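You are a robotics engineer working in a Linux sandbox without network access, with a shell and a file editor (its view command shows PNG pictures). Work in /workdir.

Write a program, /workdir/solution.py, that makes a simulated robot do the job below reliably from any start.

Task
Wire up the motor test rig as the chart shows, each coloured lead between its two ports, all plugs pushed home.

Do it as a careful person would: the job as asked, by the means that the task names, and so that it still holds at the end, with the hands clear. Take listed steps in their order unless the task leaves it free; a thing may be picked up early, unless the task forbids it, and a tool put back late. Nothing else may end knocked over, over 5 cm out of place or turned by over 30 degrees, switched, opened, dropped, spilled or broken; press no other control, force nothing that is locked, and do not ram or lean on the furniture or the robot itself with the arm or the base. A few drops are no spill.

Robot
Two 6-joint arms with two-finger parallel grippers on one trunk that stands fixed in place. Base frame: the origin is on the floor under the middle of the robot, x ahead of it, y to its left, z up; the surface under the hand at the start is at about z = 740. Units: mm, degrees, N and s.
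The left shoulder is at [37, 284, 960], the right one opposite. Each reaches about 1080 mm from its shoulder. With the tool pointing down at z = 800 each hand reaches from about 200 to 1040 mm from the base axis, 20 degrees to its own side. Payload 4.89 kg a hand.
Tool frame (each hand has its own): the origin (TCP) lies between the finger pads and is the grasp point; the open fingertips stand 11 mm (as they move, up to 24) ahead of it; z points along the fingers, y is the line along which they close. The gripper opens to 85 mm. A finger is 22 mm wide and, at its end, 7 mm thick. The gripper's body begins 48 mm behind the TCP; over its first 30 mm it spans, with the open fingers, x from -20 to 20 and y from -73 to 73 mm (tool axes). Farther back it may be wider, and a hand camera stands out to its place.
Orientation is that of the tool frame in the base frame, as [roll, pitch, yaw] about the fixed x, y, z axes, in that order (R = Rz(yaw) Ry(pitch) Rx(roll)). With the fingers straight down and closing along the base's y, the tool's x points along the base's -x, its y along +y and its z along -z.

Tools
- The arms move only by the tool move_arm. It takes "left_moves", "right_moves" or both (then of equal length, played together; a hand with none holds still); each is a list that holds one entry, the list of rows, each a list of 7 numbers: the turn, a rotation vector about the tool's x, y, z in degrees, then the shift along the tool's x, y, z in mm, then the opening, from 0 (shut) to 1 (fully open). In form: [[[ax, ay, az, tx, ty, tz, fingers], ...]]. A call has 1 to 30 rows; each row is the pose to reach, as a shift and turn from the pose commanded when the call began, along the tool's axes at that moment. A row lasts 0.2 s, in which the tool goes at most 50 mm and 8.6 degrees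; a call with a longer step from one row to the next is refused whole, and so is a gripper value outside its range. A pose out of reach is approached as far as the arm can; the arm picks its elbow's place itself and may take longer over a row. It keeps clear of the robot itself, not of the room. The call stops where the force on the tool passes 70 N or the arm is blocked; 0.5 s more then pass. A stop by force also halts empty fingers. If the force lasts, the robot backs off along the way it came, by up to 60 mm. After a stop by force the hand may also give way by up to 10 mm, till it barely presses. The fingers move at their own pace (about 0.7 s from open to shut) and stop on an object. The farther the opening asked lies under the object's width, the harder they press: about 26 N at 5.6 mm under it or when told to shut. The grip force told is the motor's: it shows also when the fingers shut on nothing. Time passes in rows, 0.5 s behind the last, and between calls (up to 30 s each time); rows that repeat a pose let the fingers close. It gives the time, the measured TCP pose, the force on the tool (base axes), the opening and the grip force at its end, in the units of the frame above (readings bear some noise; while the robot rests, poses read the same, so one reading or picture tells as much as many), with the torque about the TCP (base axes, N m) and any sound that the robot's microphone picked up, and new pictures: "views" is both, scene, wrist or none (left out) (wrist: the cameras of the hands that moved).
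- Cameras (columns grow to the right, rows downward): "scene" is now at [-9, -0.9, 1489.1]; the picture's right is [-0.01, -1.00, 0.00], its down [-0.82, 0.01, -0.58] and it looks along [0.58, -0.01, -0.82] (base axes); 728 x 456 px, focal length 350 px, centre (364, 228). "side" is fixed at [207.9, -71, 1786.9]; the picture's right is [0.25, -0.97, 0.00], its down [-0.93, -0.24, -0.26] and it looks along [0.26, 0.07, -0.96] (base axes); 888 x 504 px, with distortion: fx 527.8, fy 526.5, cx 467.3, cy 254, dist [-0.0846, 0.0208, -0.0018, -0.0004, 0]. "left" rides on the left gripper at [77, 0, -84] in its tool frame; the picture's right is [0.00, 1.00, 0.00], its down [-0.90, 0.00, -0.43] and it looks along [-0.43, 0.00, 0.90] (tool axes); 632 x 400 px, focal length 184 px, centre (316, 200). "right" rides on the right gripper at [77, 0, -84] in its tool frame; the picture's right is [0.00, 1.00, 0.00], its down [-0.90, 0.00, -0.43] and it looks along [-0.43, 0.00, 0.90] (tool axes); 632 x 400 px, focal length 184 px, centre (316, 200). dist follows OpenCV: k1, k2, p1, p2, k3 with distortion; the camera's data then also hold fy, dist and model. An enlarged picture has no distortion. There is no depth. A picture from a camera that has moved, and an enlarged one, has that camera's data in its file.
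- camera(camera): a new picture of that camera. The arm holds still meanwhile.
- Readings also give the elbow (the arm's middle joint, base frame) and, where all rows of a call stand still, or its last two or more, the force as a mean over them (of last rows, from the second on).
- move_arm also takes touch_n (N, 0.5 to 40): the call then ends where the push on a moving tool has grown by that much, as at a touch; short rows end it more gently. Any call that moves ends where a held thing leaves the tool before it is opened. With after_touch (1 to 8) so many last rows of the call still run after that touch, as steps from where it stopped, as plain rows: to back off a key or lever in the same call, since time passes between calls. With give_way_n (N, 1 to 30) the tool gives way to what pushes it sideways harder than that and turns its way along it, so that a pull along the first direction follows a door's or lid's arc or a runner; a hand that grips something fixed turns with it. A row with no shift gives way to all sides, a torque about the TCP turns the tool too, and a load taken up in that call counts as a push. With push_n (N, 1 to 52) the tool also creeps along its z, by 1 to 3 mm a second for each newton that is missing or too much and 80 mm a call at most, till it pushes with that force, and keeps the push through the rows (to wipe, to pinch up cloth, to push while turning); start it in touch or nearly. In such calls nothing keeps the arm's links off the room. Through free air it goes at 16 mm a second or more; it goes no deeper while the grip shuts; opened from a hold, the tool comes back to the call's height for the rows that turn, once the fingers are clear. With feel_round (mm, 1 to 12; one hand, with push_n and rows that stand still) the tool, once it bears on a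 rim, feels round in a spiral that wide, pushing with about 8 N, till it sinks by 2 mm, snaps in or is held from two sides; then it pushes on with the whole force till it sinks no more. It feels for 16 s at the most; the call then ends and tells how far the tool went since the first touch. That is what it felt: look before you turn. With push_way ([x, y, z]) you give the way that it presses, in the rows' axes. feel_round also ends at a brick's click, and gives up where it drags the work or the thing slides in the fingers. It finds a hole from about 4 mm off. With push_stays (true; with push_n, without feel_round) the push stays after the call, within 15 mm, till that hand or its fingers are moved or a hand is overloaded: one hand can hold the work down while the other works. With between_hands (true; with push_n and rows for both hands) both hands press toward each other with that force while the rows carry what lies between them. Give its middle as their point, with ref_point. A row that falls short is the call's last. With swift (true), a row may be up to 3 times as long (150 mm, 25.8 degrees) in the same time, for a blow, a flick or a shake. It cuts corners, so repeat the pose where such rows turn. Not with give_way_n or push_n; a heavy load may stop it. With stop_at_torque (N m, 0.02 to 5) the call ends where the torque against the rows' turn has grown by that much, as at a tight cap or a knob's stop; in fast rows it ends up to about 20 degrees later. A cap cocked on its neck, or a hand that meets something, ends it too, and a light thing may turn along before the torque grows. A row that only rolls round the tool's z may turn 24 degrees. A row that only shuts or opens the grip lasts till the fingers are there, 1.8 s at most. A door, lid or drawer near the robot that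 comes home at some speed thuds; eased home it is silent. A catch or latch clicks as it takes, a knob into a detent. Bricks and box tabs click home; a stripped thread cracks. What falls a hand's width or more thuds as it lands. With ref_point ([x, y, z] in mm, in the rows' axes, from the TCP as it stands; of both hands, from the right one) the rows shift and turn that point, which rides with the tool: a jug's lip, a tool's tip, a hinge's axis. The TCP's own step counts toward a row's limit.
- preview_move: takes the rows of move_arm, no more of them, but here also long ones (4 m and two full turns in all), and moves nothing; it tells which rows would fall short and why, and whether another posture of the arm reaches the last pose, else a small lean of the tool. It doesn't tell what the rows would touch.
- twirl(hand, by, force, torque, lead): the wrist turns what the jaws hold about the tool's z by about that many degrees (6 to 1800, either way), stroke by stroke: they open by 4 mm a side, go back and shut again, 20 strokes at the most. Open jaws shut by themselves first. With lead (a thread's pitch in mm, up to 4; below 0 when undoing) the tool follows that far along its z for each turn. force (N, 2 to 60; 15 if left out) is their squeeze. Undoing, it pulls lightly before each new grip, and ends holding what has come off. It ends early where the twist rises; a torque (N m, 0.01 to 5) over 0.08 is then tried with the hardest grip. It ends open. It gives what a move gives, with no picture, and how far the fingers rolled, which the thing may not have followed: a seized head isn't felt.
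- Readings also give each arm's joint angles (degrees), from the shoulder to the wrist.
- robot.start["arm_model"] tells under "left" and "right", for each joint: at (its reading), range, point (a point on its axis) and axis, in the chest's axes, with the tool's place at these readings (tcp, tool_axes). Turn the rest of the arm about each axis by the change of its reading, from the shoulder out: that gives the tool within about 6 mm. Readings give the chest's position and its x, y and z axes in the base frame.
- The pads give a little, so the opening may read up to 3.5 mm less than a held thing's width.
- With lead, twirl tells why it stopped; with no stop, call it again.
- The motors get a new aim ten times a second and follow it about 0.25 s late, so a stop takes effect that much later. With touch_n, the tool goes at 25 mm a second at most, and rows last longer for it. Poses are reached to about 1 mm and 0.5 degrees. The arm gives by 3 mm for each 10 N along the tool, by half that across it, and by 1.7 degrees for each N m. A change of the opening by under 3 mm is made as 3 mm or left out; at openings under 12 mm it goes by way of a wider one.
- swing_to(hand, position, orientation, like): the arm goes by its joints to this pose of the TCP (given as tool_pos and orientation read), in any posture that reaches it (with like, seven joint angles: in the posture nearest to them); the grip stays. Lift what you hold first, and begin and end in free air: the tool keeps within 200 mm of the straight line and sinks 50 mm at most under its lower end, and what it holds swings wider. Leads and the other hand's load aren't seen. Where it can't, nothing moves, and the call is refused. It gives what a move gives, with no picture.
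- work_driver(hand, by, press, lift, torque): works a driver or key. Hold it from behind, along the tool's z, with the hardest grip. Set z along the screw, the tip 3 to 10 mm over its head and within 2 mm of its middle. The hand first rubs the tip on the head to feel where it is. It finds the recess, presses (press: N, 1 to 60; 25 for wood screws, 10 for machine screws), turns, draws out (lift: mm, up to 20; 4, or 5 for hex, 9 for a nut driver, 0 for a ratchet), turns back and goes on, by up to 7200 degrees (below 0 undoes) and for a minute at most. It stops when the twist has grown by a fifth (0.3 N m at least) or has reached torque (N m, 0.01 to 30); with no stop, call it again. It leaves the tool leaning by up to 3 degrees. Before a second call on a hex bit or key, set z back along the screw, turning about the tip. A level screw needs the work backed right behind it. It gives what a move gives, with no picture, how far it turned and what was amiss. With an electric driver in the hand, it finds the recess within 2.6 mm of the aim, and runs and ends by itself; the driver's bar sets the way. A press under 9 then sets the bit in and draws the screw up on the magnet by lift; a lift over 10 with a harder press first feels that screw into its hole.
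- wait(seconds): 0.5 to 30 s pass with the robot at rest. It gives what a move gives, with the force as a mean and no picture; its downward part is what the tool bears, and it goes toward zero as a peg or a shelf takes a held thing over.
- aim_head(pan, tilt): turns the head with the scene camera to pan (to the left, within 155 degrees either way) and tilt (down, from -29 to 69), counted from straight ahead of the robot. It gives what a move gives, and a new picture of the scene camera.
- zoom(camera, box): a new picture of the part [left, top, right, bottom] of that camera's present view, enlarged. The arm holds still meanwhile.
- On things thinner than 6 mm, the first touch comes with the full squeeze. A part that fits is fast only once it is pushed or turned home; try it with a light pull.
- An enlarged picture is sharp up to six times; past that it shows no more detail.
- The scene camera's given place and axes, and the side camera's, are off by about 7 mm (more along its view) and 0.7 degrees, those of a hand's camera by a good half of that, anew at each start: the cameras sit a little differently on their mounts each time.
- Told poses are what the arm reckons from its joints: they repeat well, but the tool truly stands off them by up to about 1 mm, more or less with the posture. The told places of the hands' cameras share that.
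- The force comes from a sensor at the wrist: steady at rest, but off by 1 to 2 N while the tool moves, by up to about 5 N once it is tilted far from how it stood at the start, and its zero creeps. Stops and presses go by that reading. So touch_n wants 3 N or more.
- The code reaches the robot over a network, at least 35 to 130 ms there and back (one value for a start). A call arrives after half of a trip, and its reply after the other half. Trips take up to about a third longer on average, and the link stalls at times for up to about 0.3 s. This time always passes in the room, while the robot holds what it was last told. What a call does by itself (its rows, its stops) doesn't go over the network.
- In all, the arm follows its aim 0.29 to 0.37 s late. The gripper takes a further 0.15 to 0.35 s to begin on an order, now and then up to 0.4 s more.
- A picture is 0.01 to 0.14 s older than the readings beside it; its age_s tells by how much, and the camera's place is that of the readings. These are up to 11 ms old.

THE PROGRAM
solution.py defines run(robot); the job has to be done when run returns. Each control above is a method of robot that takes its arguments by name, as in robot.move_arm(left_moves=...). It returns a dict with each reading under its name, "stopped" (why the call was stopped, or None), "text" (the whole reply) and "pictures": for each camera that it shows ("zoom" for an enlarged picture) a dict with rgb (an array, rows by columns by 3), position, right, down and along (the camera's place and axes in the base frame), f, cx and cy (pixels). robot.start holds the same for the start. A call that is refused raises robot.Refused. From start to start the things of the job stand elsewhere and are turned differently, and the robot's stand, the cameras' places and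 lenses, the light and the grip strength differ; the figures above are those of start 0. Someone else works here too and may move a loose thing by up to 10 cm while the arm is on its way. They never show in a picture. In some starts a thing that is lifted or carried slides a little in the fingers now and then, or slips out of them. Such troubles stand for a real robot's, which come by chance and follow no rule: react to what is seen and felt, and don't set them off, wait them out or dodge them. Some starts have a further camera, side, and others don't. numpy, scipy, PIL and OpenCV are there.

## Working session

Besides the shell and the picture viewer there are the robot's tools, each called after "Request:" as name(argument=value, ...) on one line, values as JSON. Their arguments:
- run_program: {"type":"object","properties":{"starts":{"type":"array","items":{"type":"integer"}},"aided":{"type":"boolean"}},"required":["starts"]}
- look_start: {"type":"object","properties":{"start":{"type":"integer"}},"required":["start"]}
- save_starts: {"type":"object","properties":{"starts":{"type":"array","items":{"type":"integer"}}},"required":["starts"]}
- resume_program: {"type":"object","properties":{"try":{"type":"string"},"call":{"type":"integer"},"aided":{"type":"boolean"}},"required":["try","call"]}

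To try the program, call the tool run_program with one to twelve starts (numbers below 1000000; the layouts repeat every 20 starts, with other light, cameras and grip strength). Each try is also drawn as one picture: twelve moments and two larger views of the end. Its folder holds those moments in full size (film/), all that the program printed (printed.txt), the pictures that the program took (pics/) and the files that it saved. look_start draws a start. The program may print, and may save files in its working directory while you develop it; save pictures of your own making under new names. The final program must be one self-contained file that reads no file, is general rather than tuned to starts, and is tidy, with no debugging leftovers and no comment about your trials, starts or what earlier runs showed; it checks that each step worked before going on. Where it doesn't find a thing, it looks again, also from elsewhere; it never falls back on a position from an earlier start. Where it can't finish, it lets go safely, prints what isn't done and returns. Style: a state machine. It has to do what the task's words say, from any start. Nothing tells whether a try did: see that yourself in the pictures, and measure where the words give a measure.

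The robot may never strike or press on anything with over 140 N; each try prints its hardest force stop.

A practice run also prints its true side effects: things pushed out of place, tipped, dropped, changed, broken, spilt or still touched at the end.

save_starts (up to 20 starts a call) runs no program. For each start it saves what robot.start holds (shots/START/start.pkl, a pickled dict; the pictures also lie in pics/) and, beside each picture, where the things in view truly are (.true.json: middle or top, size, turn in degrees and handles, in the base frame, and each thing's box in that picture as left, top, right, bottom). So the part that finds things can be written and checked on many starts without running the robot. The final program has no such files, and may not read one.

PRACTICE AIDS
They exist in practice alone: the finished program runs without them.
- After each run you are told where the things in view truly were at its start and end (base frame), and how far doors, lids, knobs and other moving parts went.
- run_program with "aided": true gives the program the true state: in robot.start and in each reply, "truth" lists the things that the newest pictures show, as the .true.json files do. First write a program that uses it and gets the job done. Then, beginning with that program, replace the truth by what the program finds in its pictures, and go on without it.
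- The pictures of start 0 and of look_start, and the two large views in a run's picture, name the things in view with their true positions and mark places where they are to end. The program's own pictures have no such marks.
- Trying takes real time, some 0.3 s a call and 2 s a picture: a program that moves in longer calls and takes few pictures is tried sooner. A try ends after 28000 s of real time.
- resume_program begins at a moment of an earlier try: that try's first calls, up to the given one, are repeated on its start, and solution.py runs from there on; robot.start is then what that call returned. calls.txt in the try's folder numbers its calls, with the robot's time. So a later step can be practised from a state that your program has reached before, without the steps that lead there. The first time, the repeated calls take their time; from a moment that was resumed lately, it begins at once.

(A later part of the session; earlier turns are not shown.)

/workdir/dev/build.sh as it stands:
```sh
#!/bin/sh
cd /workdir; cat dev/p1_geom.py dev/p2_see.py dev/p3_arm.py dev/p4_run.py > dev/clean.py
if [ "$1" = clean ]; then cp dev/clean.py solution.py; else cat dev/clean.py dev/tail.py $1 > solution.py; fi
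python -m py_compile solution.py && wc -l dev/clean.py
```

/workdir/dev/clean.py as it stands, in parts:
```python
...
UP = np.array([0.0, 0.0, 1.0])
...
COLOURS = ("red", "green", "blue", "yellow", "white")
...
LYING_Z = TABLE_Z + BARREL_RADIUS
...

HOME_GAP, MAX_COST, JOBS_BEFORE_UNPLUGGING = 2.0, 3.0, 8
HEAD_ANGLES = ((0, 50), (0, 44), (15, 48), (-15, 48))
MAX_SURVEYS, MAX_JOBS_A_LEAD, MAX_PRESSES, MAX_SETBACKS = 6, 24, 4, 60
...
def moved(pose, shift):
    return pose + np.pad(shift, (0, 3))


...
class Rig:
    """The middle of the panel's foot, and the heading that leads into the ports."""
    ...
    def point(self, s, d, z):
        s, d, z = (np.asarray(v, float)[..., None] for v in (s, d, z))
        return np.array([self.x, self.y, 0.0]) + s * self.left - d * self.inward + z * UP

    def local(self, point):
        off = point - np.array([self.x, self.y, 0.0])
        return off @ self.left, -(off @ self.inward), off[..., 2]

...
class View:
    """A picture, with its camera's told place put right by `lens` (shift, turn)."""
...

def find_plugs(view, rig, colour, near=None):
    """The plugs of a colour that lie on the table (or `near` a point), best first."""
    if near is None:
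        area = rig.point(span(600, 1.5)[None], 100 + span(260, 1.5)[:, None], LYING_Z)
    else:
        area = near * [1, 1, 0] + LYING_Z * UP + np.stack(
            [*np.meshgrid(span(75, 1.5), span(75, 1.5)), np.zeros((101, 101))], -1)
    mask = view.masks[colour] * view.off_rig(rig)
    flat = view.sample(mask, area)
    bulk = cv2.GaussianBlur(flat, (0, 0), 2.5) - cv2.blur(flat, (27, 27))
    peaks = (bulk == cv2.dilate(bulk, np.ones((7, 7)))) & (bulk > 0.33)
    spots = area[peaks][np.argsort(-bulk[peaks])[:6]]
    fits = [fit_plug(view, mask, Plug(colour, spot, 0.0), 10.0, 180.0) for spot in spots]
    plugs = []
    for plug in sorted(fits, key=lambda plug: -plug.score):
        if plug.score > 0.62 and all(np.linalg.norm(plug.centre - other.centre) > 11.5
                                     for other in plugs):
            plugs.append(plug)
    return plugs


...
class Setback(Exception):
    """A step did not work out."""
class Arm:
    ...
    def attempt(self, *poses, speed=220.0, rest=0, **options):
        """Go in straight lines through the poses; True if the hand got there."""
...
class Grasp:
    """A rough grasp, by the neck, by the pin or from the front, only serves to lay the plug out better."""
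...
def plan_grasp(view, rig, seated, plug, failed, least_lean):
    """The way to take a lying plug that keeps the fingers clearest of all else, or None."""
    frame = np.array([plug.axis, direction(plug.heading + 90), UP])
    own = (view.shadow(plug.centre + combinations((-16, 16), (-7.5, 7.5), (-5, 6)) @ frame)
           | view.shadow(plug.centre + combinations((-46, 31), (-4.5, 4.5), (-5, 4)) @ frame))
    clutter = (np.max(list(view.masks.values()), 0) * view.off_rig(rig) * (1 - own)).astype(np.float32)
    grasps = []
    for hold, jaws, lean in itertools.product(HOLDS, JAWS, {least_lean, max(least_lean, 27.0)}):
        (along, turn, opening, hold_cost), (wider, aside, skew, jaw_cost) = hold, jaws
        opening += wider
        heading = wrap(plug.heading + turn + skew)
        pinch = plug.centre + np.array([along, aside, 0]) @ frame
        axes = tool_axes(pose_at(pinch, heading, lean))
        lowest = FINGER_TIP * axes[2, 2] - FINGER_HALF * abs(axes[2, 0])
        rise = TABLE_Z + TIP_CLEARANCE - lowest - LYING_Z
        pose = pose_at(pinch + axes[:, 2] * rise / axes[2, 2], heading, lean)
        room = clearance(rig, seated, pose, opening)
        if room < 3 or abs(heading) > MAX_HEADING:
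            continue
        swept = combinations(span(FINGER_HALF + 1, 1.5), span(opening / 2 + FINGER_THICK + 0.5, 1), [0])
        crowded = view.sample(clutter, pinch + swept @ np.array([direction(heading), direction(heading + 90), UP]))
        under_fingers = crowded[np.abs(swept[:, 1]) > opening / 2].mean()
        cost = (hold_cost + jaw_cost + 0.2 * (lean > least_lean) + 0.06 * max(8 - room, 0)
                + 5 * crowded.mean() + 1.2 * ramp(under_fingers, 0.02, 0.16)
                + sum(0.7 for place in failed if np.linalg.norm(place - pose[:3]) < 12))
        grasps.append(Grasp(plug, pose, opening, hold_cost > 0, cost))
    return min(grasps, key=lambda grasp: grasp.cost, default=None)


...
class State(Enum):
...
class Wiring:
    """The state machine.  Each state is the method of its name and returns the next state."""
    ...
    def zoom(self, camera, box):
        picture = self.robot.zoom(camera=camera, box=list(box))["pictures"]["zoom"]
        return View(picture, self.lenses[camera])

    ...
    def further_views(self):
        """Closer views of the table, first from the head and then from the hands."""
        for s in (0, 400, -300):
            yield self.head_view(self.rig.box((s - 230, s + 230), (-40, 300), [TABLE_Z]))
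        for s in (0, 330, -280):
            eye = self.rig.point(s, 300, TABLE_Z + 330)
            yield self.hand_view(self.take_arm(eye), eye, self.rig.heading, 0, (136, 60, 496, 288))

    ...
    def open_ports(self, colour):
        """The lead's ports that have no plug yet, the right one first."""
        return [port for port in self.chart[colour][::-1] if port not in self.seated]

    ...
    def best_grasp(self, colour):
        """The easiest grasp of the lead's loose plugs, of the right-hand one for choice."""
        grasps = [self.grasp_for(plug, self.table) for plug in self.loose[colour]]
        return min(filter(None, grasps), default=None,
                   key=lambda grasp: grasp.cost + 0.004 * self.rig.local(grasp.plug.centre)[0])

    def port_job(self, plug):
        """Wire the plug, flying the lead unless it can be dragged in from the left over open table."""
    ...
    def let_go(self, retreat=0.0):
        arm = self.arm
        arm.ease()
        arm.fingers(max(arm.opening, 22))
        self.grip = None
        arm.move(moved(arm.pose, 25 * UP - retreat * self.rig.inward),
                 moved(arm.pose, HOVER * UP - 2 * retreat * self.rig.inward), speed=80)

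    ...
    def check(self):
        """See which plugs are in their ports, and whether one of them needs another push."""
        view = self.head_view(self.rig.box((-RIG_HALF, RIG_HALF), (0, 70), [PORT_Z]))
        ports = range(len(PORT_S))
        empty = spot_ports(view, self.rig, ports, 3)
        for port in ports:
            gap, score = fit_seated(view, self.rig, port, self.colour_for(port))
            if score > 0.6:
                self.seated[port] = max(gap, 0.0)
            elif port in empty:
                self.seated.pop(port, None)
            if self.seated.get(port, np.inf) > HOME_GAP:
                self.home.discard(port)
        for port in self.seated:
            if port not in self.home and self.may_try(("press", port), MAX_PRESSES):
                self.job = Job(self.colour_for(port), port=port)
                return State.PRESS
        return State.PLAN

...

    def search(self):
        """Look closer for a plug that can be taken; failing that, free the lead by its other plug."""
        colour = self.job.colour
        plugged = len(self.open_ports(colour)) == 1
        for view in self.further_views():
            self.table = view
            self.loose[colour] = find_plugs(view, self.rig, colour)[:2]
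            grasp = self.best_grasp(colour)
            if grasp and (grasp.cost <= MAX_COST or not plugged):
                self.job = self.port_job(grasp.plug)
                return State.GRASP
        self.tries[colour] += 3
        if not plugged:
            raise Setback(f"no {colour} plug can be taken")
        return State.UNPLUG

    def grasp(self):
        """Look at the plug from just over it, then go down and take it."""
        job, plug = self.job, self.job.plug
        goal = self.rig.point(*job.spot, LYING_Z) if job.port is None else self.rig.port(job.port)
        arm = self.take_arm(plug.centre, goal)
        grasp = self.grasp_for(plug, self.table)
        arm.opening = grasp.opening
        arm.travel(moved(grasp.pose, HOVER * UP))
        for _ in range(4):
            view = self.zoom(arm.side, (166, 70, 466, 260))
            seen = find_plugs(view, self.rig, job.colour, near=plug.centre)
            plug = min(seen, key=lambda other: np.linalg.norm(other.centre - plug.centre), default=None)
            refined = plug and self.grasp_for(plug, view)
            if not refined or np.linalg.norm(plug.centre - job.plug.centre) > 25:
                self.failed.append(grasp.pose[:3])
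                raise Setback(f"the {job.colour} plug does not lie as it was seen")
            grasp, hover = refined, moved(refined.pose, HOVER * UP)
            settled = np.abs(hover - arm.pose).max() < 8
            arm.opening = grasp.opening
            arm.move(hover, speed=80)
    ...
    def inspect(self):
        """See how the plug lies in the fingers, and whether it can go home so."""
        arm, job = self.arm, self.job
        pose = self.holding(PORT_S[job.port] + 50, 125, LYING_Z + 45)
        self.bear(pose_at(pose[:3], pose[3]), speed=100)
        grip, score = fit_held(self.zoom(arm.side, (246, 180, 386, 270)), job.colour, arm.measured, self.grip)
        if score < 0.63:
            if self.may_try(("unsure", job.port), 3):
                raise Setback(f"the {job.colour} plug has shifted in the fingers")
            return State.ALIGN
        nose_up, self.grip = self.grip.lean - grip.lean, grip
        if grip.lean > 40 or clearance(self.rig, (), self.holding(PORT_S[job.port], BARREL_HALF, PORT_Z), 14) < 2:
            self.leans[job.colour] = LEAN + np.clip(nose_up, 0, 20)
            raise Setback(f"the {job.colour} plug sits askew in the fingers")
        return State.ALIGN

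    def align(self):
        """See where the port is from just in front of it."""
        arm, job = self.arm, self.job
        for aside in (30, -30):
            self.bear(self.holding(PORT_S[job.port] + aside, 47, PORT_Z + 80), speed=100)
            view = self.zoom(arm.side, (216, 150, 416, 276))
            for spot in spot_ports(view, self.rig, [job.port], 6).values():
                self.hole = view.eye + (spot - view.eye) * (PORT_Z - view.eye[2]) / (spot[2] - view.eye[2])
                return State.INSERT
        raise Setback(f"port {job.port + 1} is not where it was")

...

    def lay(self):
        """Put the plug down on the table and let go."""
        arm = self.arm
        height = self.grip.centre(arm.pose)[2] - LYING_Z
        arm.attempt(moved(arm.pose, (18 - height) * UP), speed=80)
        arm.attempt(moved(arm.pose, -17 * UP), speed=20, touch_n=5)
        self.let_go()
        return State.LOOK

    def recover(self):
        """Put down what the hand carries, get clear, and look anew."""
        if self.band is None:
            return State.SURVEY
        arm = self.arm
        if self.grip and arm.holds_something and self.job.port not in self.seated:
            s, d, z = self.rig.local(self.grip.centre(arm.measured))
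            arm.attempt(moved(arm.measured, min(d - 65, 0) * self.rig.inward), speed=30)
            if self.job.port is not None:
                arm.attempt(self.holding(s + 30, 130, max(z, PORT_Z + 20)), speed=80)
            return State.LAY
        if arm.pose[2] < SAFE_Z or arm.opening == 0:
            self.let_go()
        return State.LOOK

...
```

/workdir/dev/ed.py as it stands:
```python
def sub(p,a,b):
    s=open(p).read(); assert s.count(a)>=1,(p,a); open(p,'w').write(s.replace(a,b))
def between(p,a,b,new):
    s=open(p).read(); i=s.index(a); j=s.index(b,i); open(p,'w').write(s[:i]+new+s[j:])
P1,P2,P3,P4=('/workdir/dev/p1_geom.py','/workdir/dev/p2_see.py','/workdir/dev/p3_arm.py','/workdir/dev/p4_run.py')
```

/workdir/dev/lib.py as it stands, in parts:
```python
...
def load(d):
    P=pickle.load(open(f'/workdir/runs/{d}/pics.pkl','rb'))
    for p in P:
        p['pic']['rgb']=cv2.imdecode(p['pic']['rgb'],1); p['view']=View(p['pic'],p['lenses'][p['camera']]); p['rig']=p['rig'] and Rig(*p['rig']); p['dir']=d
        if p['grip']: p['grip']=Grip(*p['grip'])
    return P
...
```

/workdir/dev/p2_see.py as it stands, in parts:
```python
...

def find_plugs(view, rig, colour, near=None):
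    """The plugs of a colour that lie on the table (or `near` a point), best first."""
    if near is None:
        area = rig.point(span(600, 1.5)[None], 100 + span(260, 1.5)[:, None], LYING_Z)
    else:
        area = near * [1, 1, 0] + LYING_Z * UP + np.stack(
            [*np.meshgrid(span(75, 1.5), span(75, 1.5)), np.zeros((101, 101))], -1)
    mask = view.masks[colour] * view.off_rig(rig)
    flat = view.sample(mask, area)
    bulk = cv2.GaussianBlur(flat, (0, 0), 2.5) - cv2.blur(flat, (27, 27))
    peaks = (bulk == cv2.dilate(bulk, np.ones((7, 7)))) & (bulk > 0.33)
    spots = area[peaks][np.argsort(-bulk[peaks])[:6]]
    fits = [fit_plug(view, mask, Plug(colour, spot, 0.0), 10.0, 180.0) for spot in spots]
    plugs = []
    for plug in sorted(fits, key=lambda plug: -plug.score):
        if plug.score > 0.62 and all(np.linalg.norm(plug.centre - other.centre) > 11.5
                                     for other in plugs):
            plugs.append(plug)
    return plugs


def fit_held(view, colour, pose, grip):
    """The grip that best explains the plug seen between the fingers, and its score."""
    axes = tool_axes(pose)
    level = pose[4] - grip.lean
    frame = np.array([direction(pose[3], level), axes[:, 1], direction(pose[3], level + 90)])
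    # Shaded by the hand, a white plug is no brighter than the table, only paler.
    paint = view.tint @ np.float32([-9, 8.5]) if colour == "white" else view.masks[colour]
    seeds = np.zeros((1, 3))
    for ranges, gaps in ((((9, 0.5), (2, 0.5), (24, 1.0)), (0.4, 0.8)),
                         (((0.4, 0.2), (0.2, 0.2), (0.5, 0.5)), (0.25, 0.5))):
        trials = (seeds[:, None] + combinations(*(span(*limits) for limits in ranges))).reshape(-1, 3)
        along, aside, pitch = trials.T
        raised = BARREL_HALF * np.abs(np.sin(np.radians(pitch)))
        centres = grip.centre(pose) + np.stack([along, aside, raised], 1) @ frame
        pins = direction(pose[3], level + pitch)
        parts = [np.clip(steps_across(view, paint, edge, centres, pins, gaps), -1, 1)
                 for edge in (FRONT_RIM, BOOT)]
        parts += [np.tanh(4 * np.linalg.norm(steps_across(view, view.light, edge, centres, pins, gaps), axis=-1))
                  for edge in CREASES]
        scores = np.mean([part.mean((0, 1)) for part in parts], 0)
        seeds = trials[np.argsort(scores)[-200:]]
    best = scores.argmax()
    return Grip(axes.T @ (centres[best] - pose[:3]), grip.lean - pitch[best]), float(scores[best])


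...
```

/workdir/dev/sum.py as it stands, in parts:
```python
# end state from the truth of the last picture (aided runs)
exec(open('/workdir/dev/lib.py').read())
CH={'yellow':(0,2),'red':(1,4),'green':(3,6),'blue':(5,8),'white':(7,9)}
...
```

View /workdir/out/m.png

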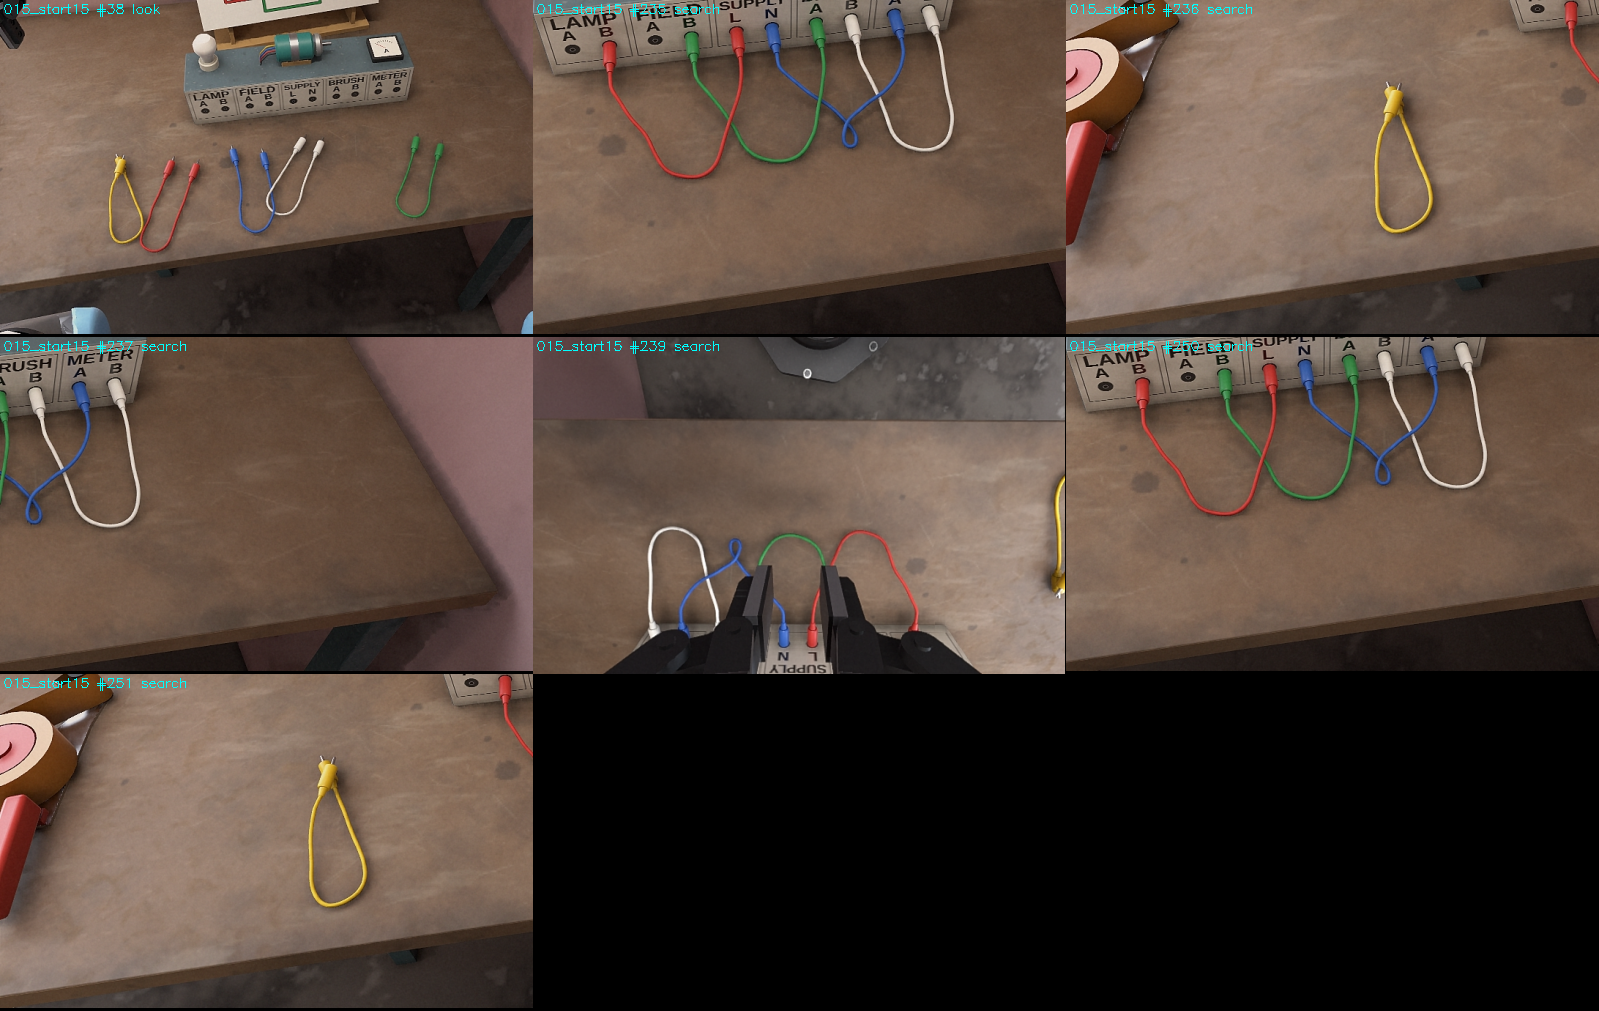

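```bash
cd /workdir && grep -B16 -A32 "SETBACK" runs/015_start16/log.txt | cut -c1-190; echo; grep -B22 -A3 "SETBACK" runs/015_start17/log.txt | cut -c1-150
```

```text
  #263 zoom left
   held [-4.2 -1.5 22.5] 13.5 score 0.96
   grip [-4.2 -1.5 22.5] 13.5
ALIGN
  #264 t=446.5 l n=6  [230.8  56.4 882.1] F [0.4, 0.4, -0.5] w 13.6 43.0  
  #265 zoom left
   hole off [-0.1 -0.5  0. ]
INSERT
  #266 t=448.9 l n=8  [201.3  45.1 803.1] F [0.2, 0.4, -0.9] w 13.6 42.5  
  #267 t=449.8 l n=1  [201.5  43.7 802.8] F [0.4, 0.4, -0.8] w 13.6 43.0  
  #268 t=452.2 l n=8 {'touch_n': 10} [201.5  31.9 802.1] F [-0.5, 0.0, -0.8] w 13.6 42.8 stopped in row 8 (left hand): the force on the tool changed by as much as was asked; the commanded po
   push (9, 10) depth 5.7 
  #269 t=454.1 l n=8 {'touch_n': 24} [201.5  29.9 802.6] F [-0.4, 0.3, -1.6] w 13.6 42.9 stopped in row 7 (left hand): the force on the tool changed by as much as was asked; the commanded po
   push (20.0, 24) depth 7.6 
  #270 t=456.2 l n=10 {'touch_n': 30} [201.2  26.7 802.7] F [0.6, 0.4, -1.0] w 13.6 42.4 stopped in row 8 (left hand): the force on the tool changed by as much as was asked; the commanded po
   push (27.0, 30) depth 10.8 
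SETBACK the yellow plug did not snap home
RECOVER
  #271 t=458.5 l n=8  [201.2  74.2 802.3] F [0.2, 0.4, -0.7] w 13.6 42.8  
  #272 t=460.2 l n=5  [231.6 139.7 822.8] F [0.2, 0.0, -0.8] w 13.6 42.9  
LAY
  #273 t=461.5 l n=3  [231.5 139.  785. ] F [-0.1, 0.2, -0.5] w 13.6 42.8  
  #274 t=463.2 l n=5 {'touch_n': 5} [231.5 138.9 768.9] F [0.2, 0.5, 1.4] w 13.6 42.8  
  #275 t=465.1 l n=4  [231.6 138.9 768.2] F [0.1, 0.0, -0.3] w 22.4 0.0  
  #276 t=466.8 l n=5  [231.4 139.4 828.1] F [0.4, 0.4, -0.7] w 22.4 0.0  
LOOK
  #277 t=469.7 l n=11  [ 338.2  245.5 1179.8] F [0.3, 0.0, -0.2] w 22.4 0.1  
  #278 zoom scene
   rig [646.5  29.3   3.9] y(232,124,25|0.93)
CHECK
  #279 zoom scene
   seats -3.0|0.00 -1.8|1.00 -1.8|0.99 -1.8|0.99 -1.5|0.98 -1.5|1.00 -1.8|0.98 -0.5|0.89 -1.5|1.00 -0.2|0.93
PLAN
   grasp? (26, array([ 0., 15.]), '', 0.0, 0.93)
   job yellow 0 None  [232.1 124.  746.5]
GRASP
   grasp? (26, array([ 0., 15.]), '', 0.0, 0.93)
  #280 t=473.6 l n=11  [228.5 132.2 826.9] F [0.1, 0.3, -0.1] w 26.4 0.1  
  #281 zoom left
   grasp? (26, array([ 0., 15.]), '', 0.0, 0.99)
  #282 t=474.7 l n=1  [228.8 131.1 826.8] F [0.4, 0.8, -0.3] w 26.4 0.0  
  #283 t=476.0 l n=3  [229.4 130.9 789.2] F [0.2, 0.7, -0.3] w 26.4 0.0  
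  #284 t=477.9 l n=6 {'touch_n': 6} [228.1 131.1 767.3] F [0.3, 0.5, -0.1] w 26.4 0.1  
  #285 t=480.0 l n=4  [228.1 131.  767.5] F [0.6, 0.4, 0.1] w 13.9 43.0  
   grip [-2.4  0.  22.3] 15.0
CARRY
  #286 t=481.7 l n=5  [231.9 132.7 856.8] F [0.0, 0.8, -0.9] w 13.9 43.0  
  #287 t=482.8 l n=2  [250.3 117.4 857.3] F [0.6, 0.4, -1.0] w 13.9 42.7  
INSPECT

PLAN
   grasp? (26, array([ 0., 15.]), '', 0.0, 0.94)
   grasp? (28, array([12., 15.]), '', 0.15, 0.93)
   job green 6 None fly [-326.5   53.4  746.5]
GRASP
   grasp? (26, array([ 0., 15.]), '', 0.0, 0.94)
  #128 t=217.1 r n=12  [-323.5   60.1  826.8] F [0.8, 0.5, -0.5] w 26.4 0.1  
  #129 zoom right
   grasp? (26, array([ 0., 15.]), '', 0.0, 1.0)
  #130 t=218.3 r n=1  [-323.2   62.8  827.1] F [0.0, 0.4, -0.5] w 26.4 0.0  
  #131 t=219.7 r n=3  [-323.2   62.9  789.4] F [0.0, 0.3, -0.4] w 26.4 0.1  
  #132 t=221.6 r n=6 {'touch_n': 6} [-323.2   62.7  766.6] F [0.7, 0.7, -0.2] w 26.4 0.0  
  #133 t=223.5 r n=4  [-323.2   62.9  766.7] F [0.0, 0.0, 0.7] w 13.6 39.8  
   grip [-2.4  0.  21.6] 15.0
CARRY
  #134 t=227.5 r n=16  [-324.5  111.9 1137.4] F [0.2, -0.2, -1.3] w 13.6 39.7  
  #135 t=233.0 r n=24  [  69.6  117.3 1137.2] F [-0.1, 0.0, -0.8] w 13.6 39.9  
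  #136 t=236.8 r n=15  [-19.8 118.1 856.8] F [0.4, -0.1, -0.5] w 13.6 39.6  
INSPECT
  #137 t=238.1 r n=3  [-20.4 132.4 811.4] F [0.5, 0.3, -0.7] w 13.6 39.7  
  #138 zoom right
   held [ 1.8 -1.7 18.7] 8.5 score 0.74
SETBACK the green plug sits askew in the fingers
RECOVER
  #139 t=239.4 r n=1  [-20.5 132.4 811.5] F [0.7, 0.3, -0.7] w 13.6 40.1  
  #140 t=240.5 r n=2  [ 10.4 131.6 821. ] F [0.4, -0.3, -0.6] w 13.6 39.8  
```

```bash
cd /workdir && cat dev/lib.py dev/ed.py && cat > dev/t10.py <<'E'
exec(open('/workdir/dev/lib.py').read())
import re
src=open('/workdir/dev/p2_see.py').read()
i=src.index('def find_plugs'); j=src.index('def fit_held')
exec(src[i:j].replace('0.62','0.3'))
for d in sys.argv[1:]:
    P=load(d); out=[]
    for p in P:
        if p['state'] not in('look','search'): continue
        rig=Rig(*p['rig']); v=View(p['pic'],p['lenses'][p['camera']])
        for c in COLOURS:
            T=[np.array(t['centre']) for t in p['truth'] if t['name']==c+' plug']
            for pl in find_plugs(v,rig,c):
                e=min([np.linalg.norm((t-pl.centre)[:2]) for t in T],default=99)
                if pl.score<0.62 or e>8:
                    s,dd,_=rig.local(pl.centre)
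                    if pl.score>0.4: out.append(f"{p['n']}{c[0]}({s:.0f},{dd:.0f})|{pl.score:.2f}|e{e:.0f}")
    print(d,*out)
E
python dev/t10.py 015_start15 015_start19 015_start6 | cut -c1-1800
```

```text
import sys,glob,pickle,time,os
exec(open('/workdir/dev/clean.py').read())
from PIL import Image
np.set_printoptions(precision=2,suppress=True,linewidth=200)
def load(d):
    P=pickle.load(open(f'/workdir/runs/{d}/pics.pkl','rb'))
    for p in P:
        p['pic']['rgb']=cv2.imdecode(p['pic']['rgb'],1); p['view']=View(p['pic'],p['lenses'][p['camera']]); p['rig']=p['rig'] and Rig(*p['rig']); p['dir']=d
        if p['grip']: p['grip']=Grip(*p['grip'])
    return P
def mont(ims,cols,w=None,labels=None):
    w=w or 1600//cols; h=int(w*400/632); out=[]
    for i,im in enumerate(ims):
        if im.ndim==2: im=np.dstack([np.clip(im*255,0,255).astype(np.uint8)]*3)
        sc=min(w/im.shape[1],h/im.shape[0]); im=cv2.resize(im,None,fx=sc,fy=sc,interpolation=cv2.INTER_AREA)
        c=np.zeros((h,w,3),np.uint8); c[:im.shape[0],:im.shape[1]]=im[:h,:w]
        if labels: cv2.putText(c,str(labels[i]),(3,13),0,0.45,(0,255,255),1)
        out.append(c)
    while len(out)%cols: out.append(np.zeros_like(out[0]))
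    Image.fromarray(np.vstack([np.hstack(out[i:i+cols]) for i in range(0,len(out),cols)])).save('/workdir/out/m.png')
def sub(p,a,b):
    s=open(p).read(); assert s.count(a)>=1,(p,a); open(p,'w').write(s.replace(a,b))
def between(p,a,b,new):
    s=open(p).read(); i=s.index(a); j=s.index(b,i); open(p,'w').write(s[:i]+new+s[j:])
P1,P2,P3,P4=('/workdir/dev/p1_geom.py','/workdir/dev/p2_see.py','/workdir/dev/p3_arm.py','/workdir/dev/p4_run.py')Traceback (most recent call last):
  File "/workdir/dev/t10.py", line 10, in <module>
    rig=Rig(*p['rig']); v=View(p['pic'],p['lenses'][p['camera']])
TypeError: __main__.Rig() argument after * must be an iterable, not Rig
```

```bash
cd /workdir && sed -i "s/rig=Rig(\*p\['rig'\]); v=View(p\['pic'\],p\['lenses'\]\[p\['camera'\]\])/rig=p['rig']; v=p['view']/" dev/t10.py && python dev/t10.py 015_start15 015_start19 015_start6 015_start16| cut -c1-1500
```

```text
015_start15 21r(244,169)|0.43|e57 21g(-200,240)|0.46|e114 21b(87,207)|0.45|e99 38r(307,236)|0.48|e140 38r(310,213)|0.43|e118 38g(-200,241)|0.47|e115 38b(88,223)|0.52|e114 38b(87,207)|0.46|e98 38y(368,85)|0.47|e8 38w(86,196)|0.50|e132 61r(307,236)|0.49|e140 61r(311,214)|0.44|e120 61g(-220,212)|0.50|e80 61b(-146,175)|0.50|e113 61b(-66,177)|0.46|e35 61y(368,85)|0.48|e8 61w(-230,81)|0.51|e76 61w(-247,120)|0.50|e118 61w(-210,26)|0.49|e17 77r(307,236)|0.49|e140 77r(311,215)|0.42|e121 77g(-221,211)|0.49|e79 77g(-200,241)|0.47|e115 77b(46,173)|0.43|e65 77y(369,85)|0.46|e8 77w(-249,123)|0.49|e122 77w(-221,62)|0.48|e54 77w(-210,26)|0.47|e17 99r(307,236)|0.48|e140 99r(310,213)|0.44|e118 99g(-200,240)|0.46|e114 99g(-182,170)|0.43|e62 99b(46,173)|0.42|e65 99y(368,85)|0.48|e8 99w(-121,28)|0.56|e20 99w(-123,46)|0.50|e37 99w(-207,44)|0.45|e33 99w(-209,16)|0.44|e9 122r(307,236)|0.48|e140 122r(311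,214)|0.43|e120 122g(-201,239)|0.47|e113 122g(-179,175)|0.44|e68 122b(-166,25)|0.47|e15 122b(-142,127)|0.46|e96 122b(-120,125)|0.41|e74 122b(-169,148)|0.41|e120 122y(369,85)|0.47|e8 122w(-121,28)|0.57|e20 122w(-121,70)|0.47|e60 122w(-124,54)|0.46|e45 122w(-211,54)|0.45|e44 122w(-208,16)|0.43|e9 144r(307,236)|0.48|e140 144r(310,213)|0.43|e118 144g(-200,241)|0.47|e115 144g(-181,171)|0.42|e63 144b(-82,130)|0.62|e134 144b(-163,27)|0.56|e16 144b(-30,28)|0.53|e19 144b(-85,141)|0.42|e145 144y(368,89)|0.44|e8 144w(-121,28)|0.56|e20 144w(-208,25)|0.55|e16 144w(413,370)|0.48|e635 167r(308,248)|0.45|e151 167r(31
015_start19 21r(182,145)|0.49|e76 21r(189,228)|0.48|e148 21g(-231,142)|0.44|e146 21g(-266,162)|0.43|e150 21b(182,215)|0.46|e152 21w(-4,184)|0.42|e72 38r(153,212)|0.48|e150 38r(189,228)|0.48|e147 38g(-231,142)|0.43|e146 38g(-266,163)|0.43|e150 38b(182,215)|0.46|e152 38y(423,205)|0.42|e153 38w(-4,185)|0.41|e73 38w(-12,137)|0.41|e25 60r(153,213)|0.49|e151 60r(189,228)|0.47|e148 60g(-266,162)|0.43|e150 60g(-231,142)|0.43|e146 60w(-205,27)|0.55|e16 60w(-199,155)|0.50|e143 60w(-209,76)|0.49|e65 60w(-210,54)|0.44|e43 82r(182,145)|0.49|e76 82r(189,228)|0.47|e148 82g(-231,142)|0.43|e146 82g(-266,163)|0.43|e150 82b(146,219)|0.47|e140 82w(-118,26)|0.61|e16 82w(-205,27)|0.55|e16 82w(-120,42)|0.47|e32 82w(-118,65)|0.45|e53 106r(138,124)|0.56|e65 106r(77,151)|0.48|e130 106r(160,119)|0.46|e47 106g(-266,162)|0.42|e150 106b(-170,91)|0.45|e80 106b(-167,128)|0.41|e117 106y(422,205)|0.42|e153 106w(-118,25)|0.59|e15 106w(-205,27)|0.54|e16 106w(-119,38)|0.50|e28 106w(-203,100)|0.47|e89 128r(142,132)|0.54|e67 128r(76,151)|0.49|e131 128r(119,132)|0.48|e85 128r(160,119)|0.46|e47 128g(-266,162)|0.43|e150 128b(-25,25)|0.59|e15 128b(-162,27)|0.56|e15 128b(-133,120)|0.49|e112 128b(-73,135)|0.48|e135 128b(-56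,108)|0.43|e103 128b(-107,148)|0.42|e146 128w(-118,25)|0.58|e16 128w(-205,27)|0.56|e16 128w(-120,42)|0.50|e32 128w(-195,104)|0.48|e93 151r(137,125)|0.55|e67 151r(160,119)|0.46|e47 151g(-69,126)|0.48|e114 151g(-74,84)|0.47|e72 151g(-75,99)|0.46|e87 151b(-25,26)|0.58|e15 151b(-163,27)|0.57|e15 151b(-63,
015_start6 21r(140,190)|0.48|e92 21r(87,197)|0.44|e127 21r(103,233)|0.43|e148 21r(80,230)|0.41|e159 21b(62,192)|0.41|e61 21w(502,358)|0.63|e559 21w(32,163)|0.44|e81 37r(114,223)|0.49|e134 37r(139,191)|0.48|e93 37r(103,233)|0.44|e148 37g(-325,212)|0.43|e129 37w(506,358)|0.60|e562 59r(139,191)|0.48|e93 59r(103,233)|0.44|e148 59r(80,230)|0.41|e159 59w(507,358)|0.61|e594 59w(-213,27)|0.53|e18 59w(-213,70)|0.45|e59 59w(-210,44)|0.44|e33 81r(139,191)|0.48|e94 81r(103,233)|0.44|e149 81r(79,211)|0.41|e143 81r(80,230)|0.40|e159 81w(507,358)|0.62|e709 81w(-124,26)|0.62|e19 81w(-211,28)|0.56|e19 81w(-210,40)|0.50|e29 81w(-125,40)|0.48|e31 104r(58,283)|0.43|e150 104b(-169,26)|0.52|e16 104b(-167,152)|0.47|e141 104b(-168,138)|0.42|e126 104w(-124,26)|0.61|e19 104w(507,358)|0.61|e709 104w(-211,28)|0.55|e18 104w(-125,40)|0.48|e31 104w(-122,62)|0.44|e52 126r(58,283)|0.43|e150 126b(-31,25)|0.59|e17 126b(-168,27)|0.56|e17 126b(-122,138)|0.48|e133 126b(-66,118)|0.45|e116 126b(-78,136)|0.44|e137 126w(507,358)|0.60|e709 126w(-123,26)|0.59|e19 126w(-211,28)|0.56|e18 126w(-125,42)|0.48|e33 149r(58,283)|0.43|e150 149g(-82,26)|0.50|e18 149g(-84,119)|0.49|e108 149g(-86,131)|0.49|e120 149g(-84,86)|0.48|e75 149b(-31,25)|0.58|e16 149b(-168,27)|0.57|e17 149b(-78,138)|0.48|e138 149b(-70,128)|0.44|e126 149b(-116,143)|0.44|e139 149b(-46,86)|0.42|e79 149w(506,358)|0.60|e708 149w(-123,26)|0.58|e19 149w(-211,28)|0.57|e18 149w(-125,42)|0.49|e33 171r(58,282)|0.43|e150 171g(64,26)|0.64|e15 171g(-40,129)|0.55|e121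 17
015_start16 21r(306,137)|0.43|e65 21r(253,140)|0.41|e52 21g(-203,221)|0.43|e65 21b(125,221)|0.45|e105 21b(140,180)|0.41|e62 21w(-28,180)|0.49|e90 21w(-15,131)|0.45|e40 38r(305,135)|0.43|e63 38r(253,140)|0.40|e52 38g(-203,223)|0.43|e67 38w(-27,176)|0.51|e85 38w(-16,137)|0.41|e46 54r(305,135)|0.43|e63 54r(253,140)|0.41|e52 54g(-367,178)|0.40|e85 54b(142,174)|0.42|e55 54w(31,171)|0.43|e74 54w(-16,137)|0.41|e46 76r(306,138)|0.43|e66 76r(252,137)|0.41|e49 76g(-365,124)|0.40|e32 76g(-367,174)|0.40|e82 76y(356,198)|0.41|e105 76w(-207,29)|0.50|e18 76w(-207,94)|0.48|e81 76w(-208,69)|0.48|e57 98r(306,138)|0.43|e66 98r(253,140)|0.40|e52 98g(-365,124)|0.41|e32 98g(-366,171)|0.40|e78 98b(126,220)|0.45|e104 98b(141,174)|0.41|e55 98w(-207,29)|0.57|e18 98w(-119,27)|0.57|e17 98w(-121,39)|0.49|e29 120r(306,137)|0.43|e66 120r(252,137)|0.41|e49 120g(-367,181)|0.41|e88 120w(-207,29)|0.59|e18 120w(-119,27)|0.58|e17 120w(-120,39)|0.49|e29 120w(-119,65)|0.43|e53 142r(305,135)|0.42|e63 142r(252,137)|0.42|e49 142g(-367,180)|0.41|e87 142b(-27,27)|0.56|e16 142b(-163,29)|0.54|e17 142b(-136,112)|0.48|e102 142b(-69,130)|0.46|e127 142b(-57,107)|0.44|e102 142b(-111,146)|0.42|e142 142w(-207,29)|0.58|e18 142w(-119,24)|0.51|e15 142w(-120,40)|0.49|e29 142w(-119,66)|0.44|e54 164r(305,135)|0.43|e63 164r(253,140)|0.41|e52 164g(-69,165)|0.49|e152 164g(-76,130)|0.47|e117 164g(-75,29)|0.44|e17 164b(-27,27)|0.57|e17 164b(-163,29)|0.54|e17 164b(-69,130)|0.49|e127 164b(-111,146)|0.43|e142 164b(-42,84)|0.41|e75 164b(-100,
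```

```bash
cd /workdir && python - <<'E'
exec(open('dev/ed.py').read())
sub(P1,'HOME_GAP, MAX_COST, JOBS_BEFORE_UNPLUGGING = 2.0, 3.0, 8\n','''# Zoom boxes of a hand camera: the table under the hand, a held plug, the port ahead.
BELOW_BOX, HELD_BOX, AHEAD_BOX = (166, 70, 466, 260), (246, 180, 386, 270), (216, 150, 416, 276)

# Least scores of fits.
LYING_SCORE, HEAP_SCORE, HELD_SCORE, SEATED_SCORE = 0.62, 0.4, 0.63, 0.6

HOME_GAP, MAX_COST, JOBS_BEFORE_UNPLUGGING = 2.0, 3.0, 8
''')
sub(P2,'''def find_plugs(view, rig, colour, near=None):
    """The plugs of a colour that lie on the table (or `near` a point), best first."""
''','''def find_plugs(view, rig, colour, near=None, or_heap=False):
    """The plugs of a colour that lie on the table (or `near` a point), best first.

    With `or_heap`, the lead's bulkiest part stands in where no single plug is made out."""
''')
sub(P2,'''        if plug.score > 0.62 and all(np.linalg.norm(plug.centre - other.centre) > 11.5
                                     for other in plugs):
            plugs.append(plug)
    return plugs
''','''        apart = all(np.linalg.norm(plug.centre - other.centre) > 11.5 for other in plugs)
        if plug.score > LYING_SCORE and apart:
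            plugs.append(plug)
    return plugs or [heap for heap in fits[:1] if or_heap and heap.score > HEAP_SCORE]
''')
sub(P3,'Grasp(plug, pose, opening, hold_cost > 0, cost)','Grasp(plug, pose, opening, hold_cost > 0 or plug.score < LYING_SCORE, cost)')
between(P4,'    def search(self):','    def grasp(self):','''    def search(self):
        """Look closer for a plug to take; failing that, take the lead by its seated plug or as a heap."""
        colour = self.job.colour
        plugged = len(self.open_ports(colour)) == 1
        overview = self.table
        for view in itertools.chain(self.further_views(), [overview]):
            self.table = view
            self.loose[colour] = find_plugs(view, self.rig, colour, or_heap=view is overview and not plugged)[:2]
            grasp = self.best_grasp(colour)
            if grasp and (grasp.cost <= MAX_COST or not plugged):
                self.job = self.port_job(grasp.plug)
                return State.GRASP
        self.tries[colour] += 3
        if not plugged:
            raise Setback(f"no {colour} plug can be taken")
        return State.UNPLUG

''')
sub(P4,'''            view = self.zoom(arm.side, (166, 70, 466, 260))
            seen = find_plugs(view, self.rig, job.colour, near=plug.centre)
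''','''            view = self.zoom(arm.side, BELOW_BOX)
            seen = find_plugs(view, self.rig, job.colour, near=plug.centre, or_heap=job.plug.score < 0.75)
''')
sub(P4,'self.zoom(arm.side, (246, 180, 386, 270))','self.zoom(arm.side, HELD_BOX)')
sub(P4,'self.zoom(arm.side, (216, 150, 416, 276))','self.zoom(arm.side, AHEAD_BOX)')
sub(P4,'if score < 0.63:','if score < HELD_SCORE:')
sub(P4,'if score > 0.6:','if score > SEATED_SCORE:')
between(P4,'    def lay(self):','    def recover(self):','''    def lay(self):
        """Put the plug down on the table, clear of other plugs, and let go."""
        arm, centre = self.arm, self.grip.centre(self.arm.pose)
        view = self.zoom(arm.side, BELOW_BOX)
        others = [plug.centre for colour in COLOURS for plug in find_plugs(view, self.rig, colour, near=centre)]
        spots = centre + np.outer((0, 25, -25, 50, -50), self.rig.left)
        spot = max(spots, key=lambda spot: min([45] + [np.linalg.norm((spot - other)[:2]) for other in others]))
        over = moved(arm.pose, spot - centre)
        arm.attempt(over, moved(over, (LYING_Z + 18 - centre[2]) * UP), speed=80)
        arm.attempt(moved(arm.pose, -17 * UP), speed=20, touch_n=5)
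        self.let_go()
        return State.LOOK

''')
E
cat > dev/x_unplug.py <<'E'
JOBS_BEFORE_UNPLUGGING = 2
_unp = Wiring.unplug
def _u(self):
    global JOBS_BEFORE_UNPLUGGING
    self.tries[self.job.colour] += 0
    self.tries["unp"] += 1
    r = _unp(self)
    return r
Wiring.unplug = _u
E
sh dev/build.sh dev/x_unplug.py; python - <<'E'
exec(open('/workdir/dev/lib.py').read())
for p in load('015_start15'):
    if p['n'] in (38,61,144,242,244,253,255):
        near=None if p['state']=='look' else p['rig'].point(366,85,LYING_Z)
        print(p['n'],p['state'],[(np.round(p['rig'].local(q.centre)),round(q.heading-p['rig'].heading),round(q.score,2)) for q in find_plugs(p['view'],p['rig'],'yellow',near=near,or_heap=True)])
E
```

```text
1228 dev/clean.py
38 look [(array([368.,  85., 746.]), -7, 0.47)]
61 look [(array([368.,  85., 746.]), -7, 0.48)]
144 look [(array([368.,  89., 746.]), -11, 0.44)]
242 grasp [(array([365.,  88., 746.]), -12, 0.71)]
244 grasp [(array([365.,  89., 746.]), 27, 0.55)]
253 grasp [(array([365.,  89., 746.]), -14, 0.67)]
255 grasp [(array([363.,  88., 746.]), -13, 0.72)]
```

Request:
run_program(starts=[23,30], aided=true)

```text
start 23: the program ran to its end; ended at 711 s after 377 calls; force stops 0; side effects: none; picture: runs/016_start23/film.png
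truly, at the start (base frame, mm): yellow test lead middle [501.0, -223.0, 743.0]; yellow plug middle [584.0, -163.0, 747.0], turned -68.0 degrees; yellow plug middle [602.0, -209.0, 747.0], turned -68.0 degrees; red test lead middle [369.0, 107.0, 742.0]; red plug middle [472.0, 109.0, 747.0], turned -103.0 degrees; red plug middle [460.0, 60.0, 747.0], turned -103.0 degrees; green test lead middle [532.0, -317.0, 743.0]; green plug middle [633.0, -303.0, 747.0], turned -96.0 degrees; green plug middle [628.0, -353.0, 747.0], turned -96.0 degrees; blue test lead middle [494.0, 30.0, 743.0]; blue plug middle [586.0, 79.0, 747.0], turned -83.0 degrees; blue plug middle [593.0, 29.0, 747.0], turned -83.0 degrees; white test lead middle [478.0, -85.0, 743.0]; white plug middle [574.0, -48.0, 747.0], turned -83.0 degrees; white plug middle [580.0, -98.0, 747.0], turned -83.0 degrees; motor test rig middle [731.0, -56.0, 830.0], turned -81.0 degrees
truly, at the end (base frame, mm): yellow test lead middle [548.0, 66.0, 761.0]; yellow plug middle [634.0, 131.0, 782.0], turned -81.0 degrees; yellow plug middle [648.0, 42.0, 782.0], turned -81.0 degrees; red test lead middle [562.0, 5.0, 761.0]; red plug middle [640.0, 92.0, 782.0], turned -81.0 degrees; red plug middle [662.0, -46.0, 782.0], turned -81.0 degrees; green test lead middle [577.0, -85.0, 760.0]; green plug middle [654.0, 3.0, 782.0], turned -81.0 degrees; green plug middle [676.0, -135.0, 782.0], turned -81.0 degrees; blue test lead middle [591.0, -177.0, 762.0]; blue plug middle [668.0, -86.0, 782.0], turned -81.0 degrees; blue plug middle [690.0, -224.0, 782.0], turned -81.0 degrees; white test lead middle [597.0, -239.0, 760.0]; white plug middle [682.0, -175.0, 782.0], turned -81.0 degrees; white plug middle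 [696.0, -264.0, 782.0], turned -81.0 degrees
INSERT: the white plug did not snap home
All five leads are wired and pushed home.

start 30: the program ran to its end; ended at 706 s after 389 calls; force stops 0; side effects: none; picture: runs/016_start30/film.png
truly, at the start (base frame, mm): yellow test lead middle [511.0, -144.0, 743.0]; yellow plug middle [609.0, -111.0, 747.0], turned -85.0 degrees; yellow plug middle [613.0, -161.0, 747.0], turned -85.0 degrees; red test lead middle [498.0, 245.0, 743.0]; red plug middle [599.0, 265.0, 747.0], turned -93.0 degrees; red plug middle [596.0, 215.0, 747.0], turned -93.0 degrees; green test lead middle [504.0, -305.0, 743.0]; green plug middle [568.0, -225.0, 747.0], turned -53.0 degrees; green plug middle [598.0, -265.0, 747.0], turned -53.0 degrees; blue test lead middle [488.0, 49.0, 743.0]; blue plug middle [575.0, 102.0, 747.0], turned -73.0 degrees; blue plug middle [590.0, 54.0, 747.0], turned -73.0 degrees; white test lead middle [477.0, -30.0, 743.0]; white plug middle [573.0, 6.0, 747.0], turned -84.0 degrees; white plug middle [578.0, -44.0, 747.0], turned -84.0 degrees
truly, at the end (base frame, mm): yellow test lead middle [548.0, 116.0, 761.0]; yellow plug middle [634.0, 181.0, 782.0], turned -81.0 degrees; yellow plug middle [648.0, 92.0, 782.0], turned -81.0 degrees; red test lead middle [561.0, 56.0, 761.0]; red plug middle [640.0, 142.0, 782.0], turned -81.0 degrees; red plug middle [662.0, 4.0, 782.0], turned -81.0 degrees; green test lead middle [576.0, -34.0, 760.0]; green plug middle [654.0, 53.0, 782.0], turned -81.0 degrees; green plug middle [676.0, -85.0, 782.0], turned -81.0 degrees; blue test lead middle [591.0, -123.0, 760.0]; blue plug middle [668.0, -36.0, 782.0], turned -81.0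 degrees; blue plug middle [690.0, -174.0, 782.0], turned -81.0 degrees; white test lead middle [597.0, -190.0, 760.0]; white plug middle [682.0, -125.0, 782.0], turned -81.0 degrees; white plug middle [696.0, -214.0, 782.0], turned -81.0 degrees
All five leads are wired and pushed home.
```

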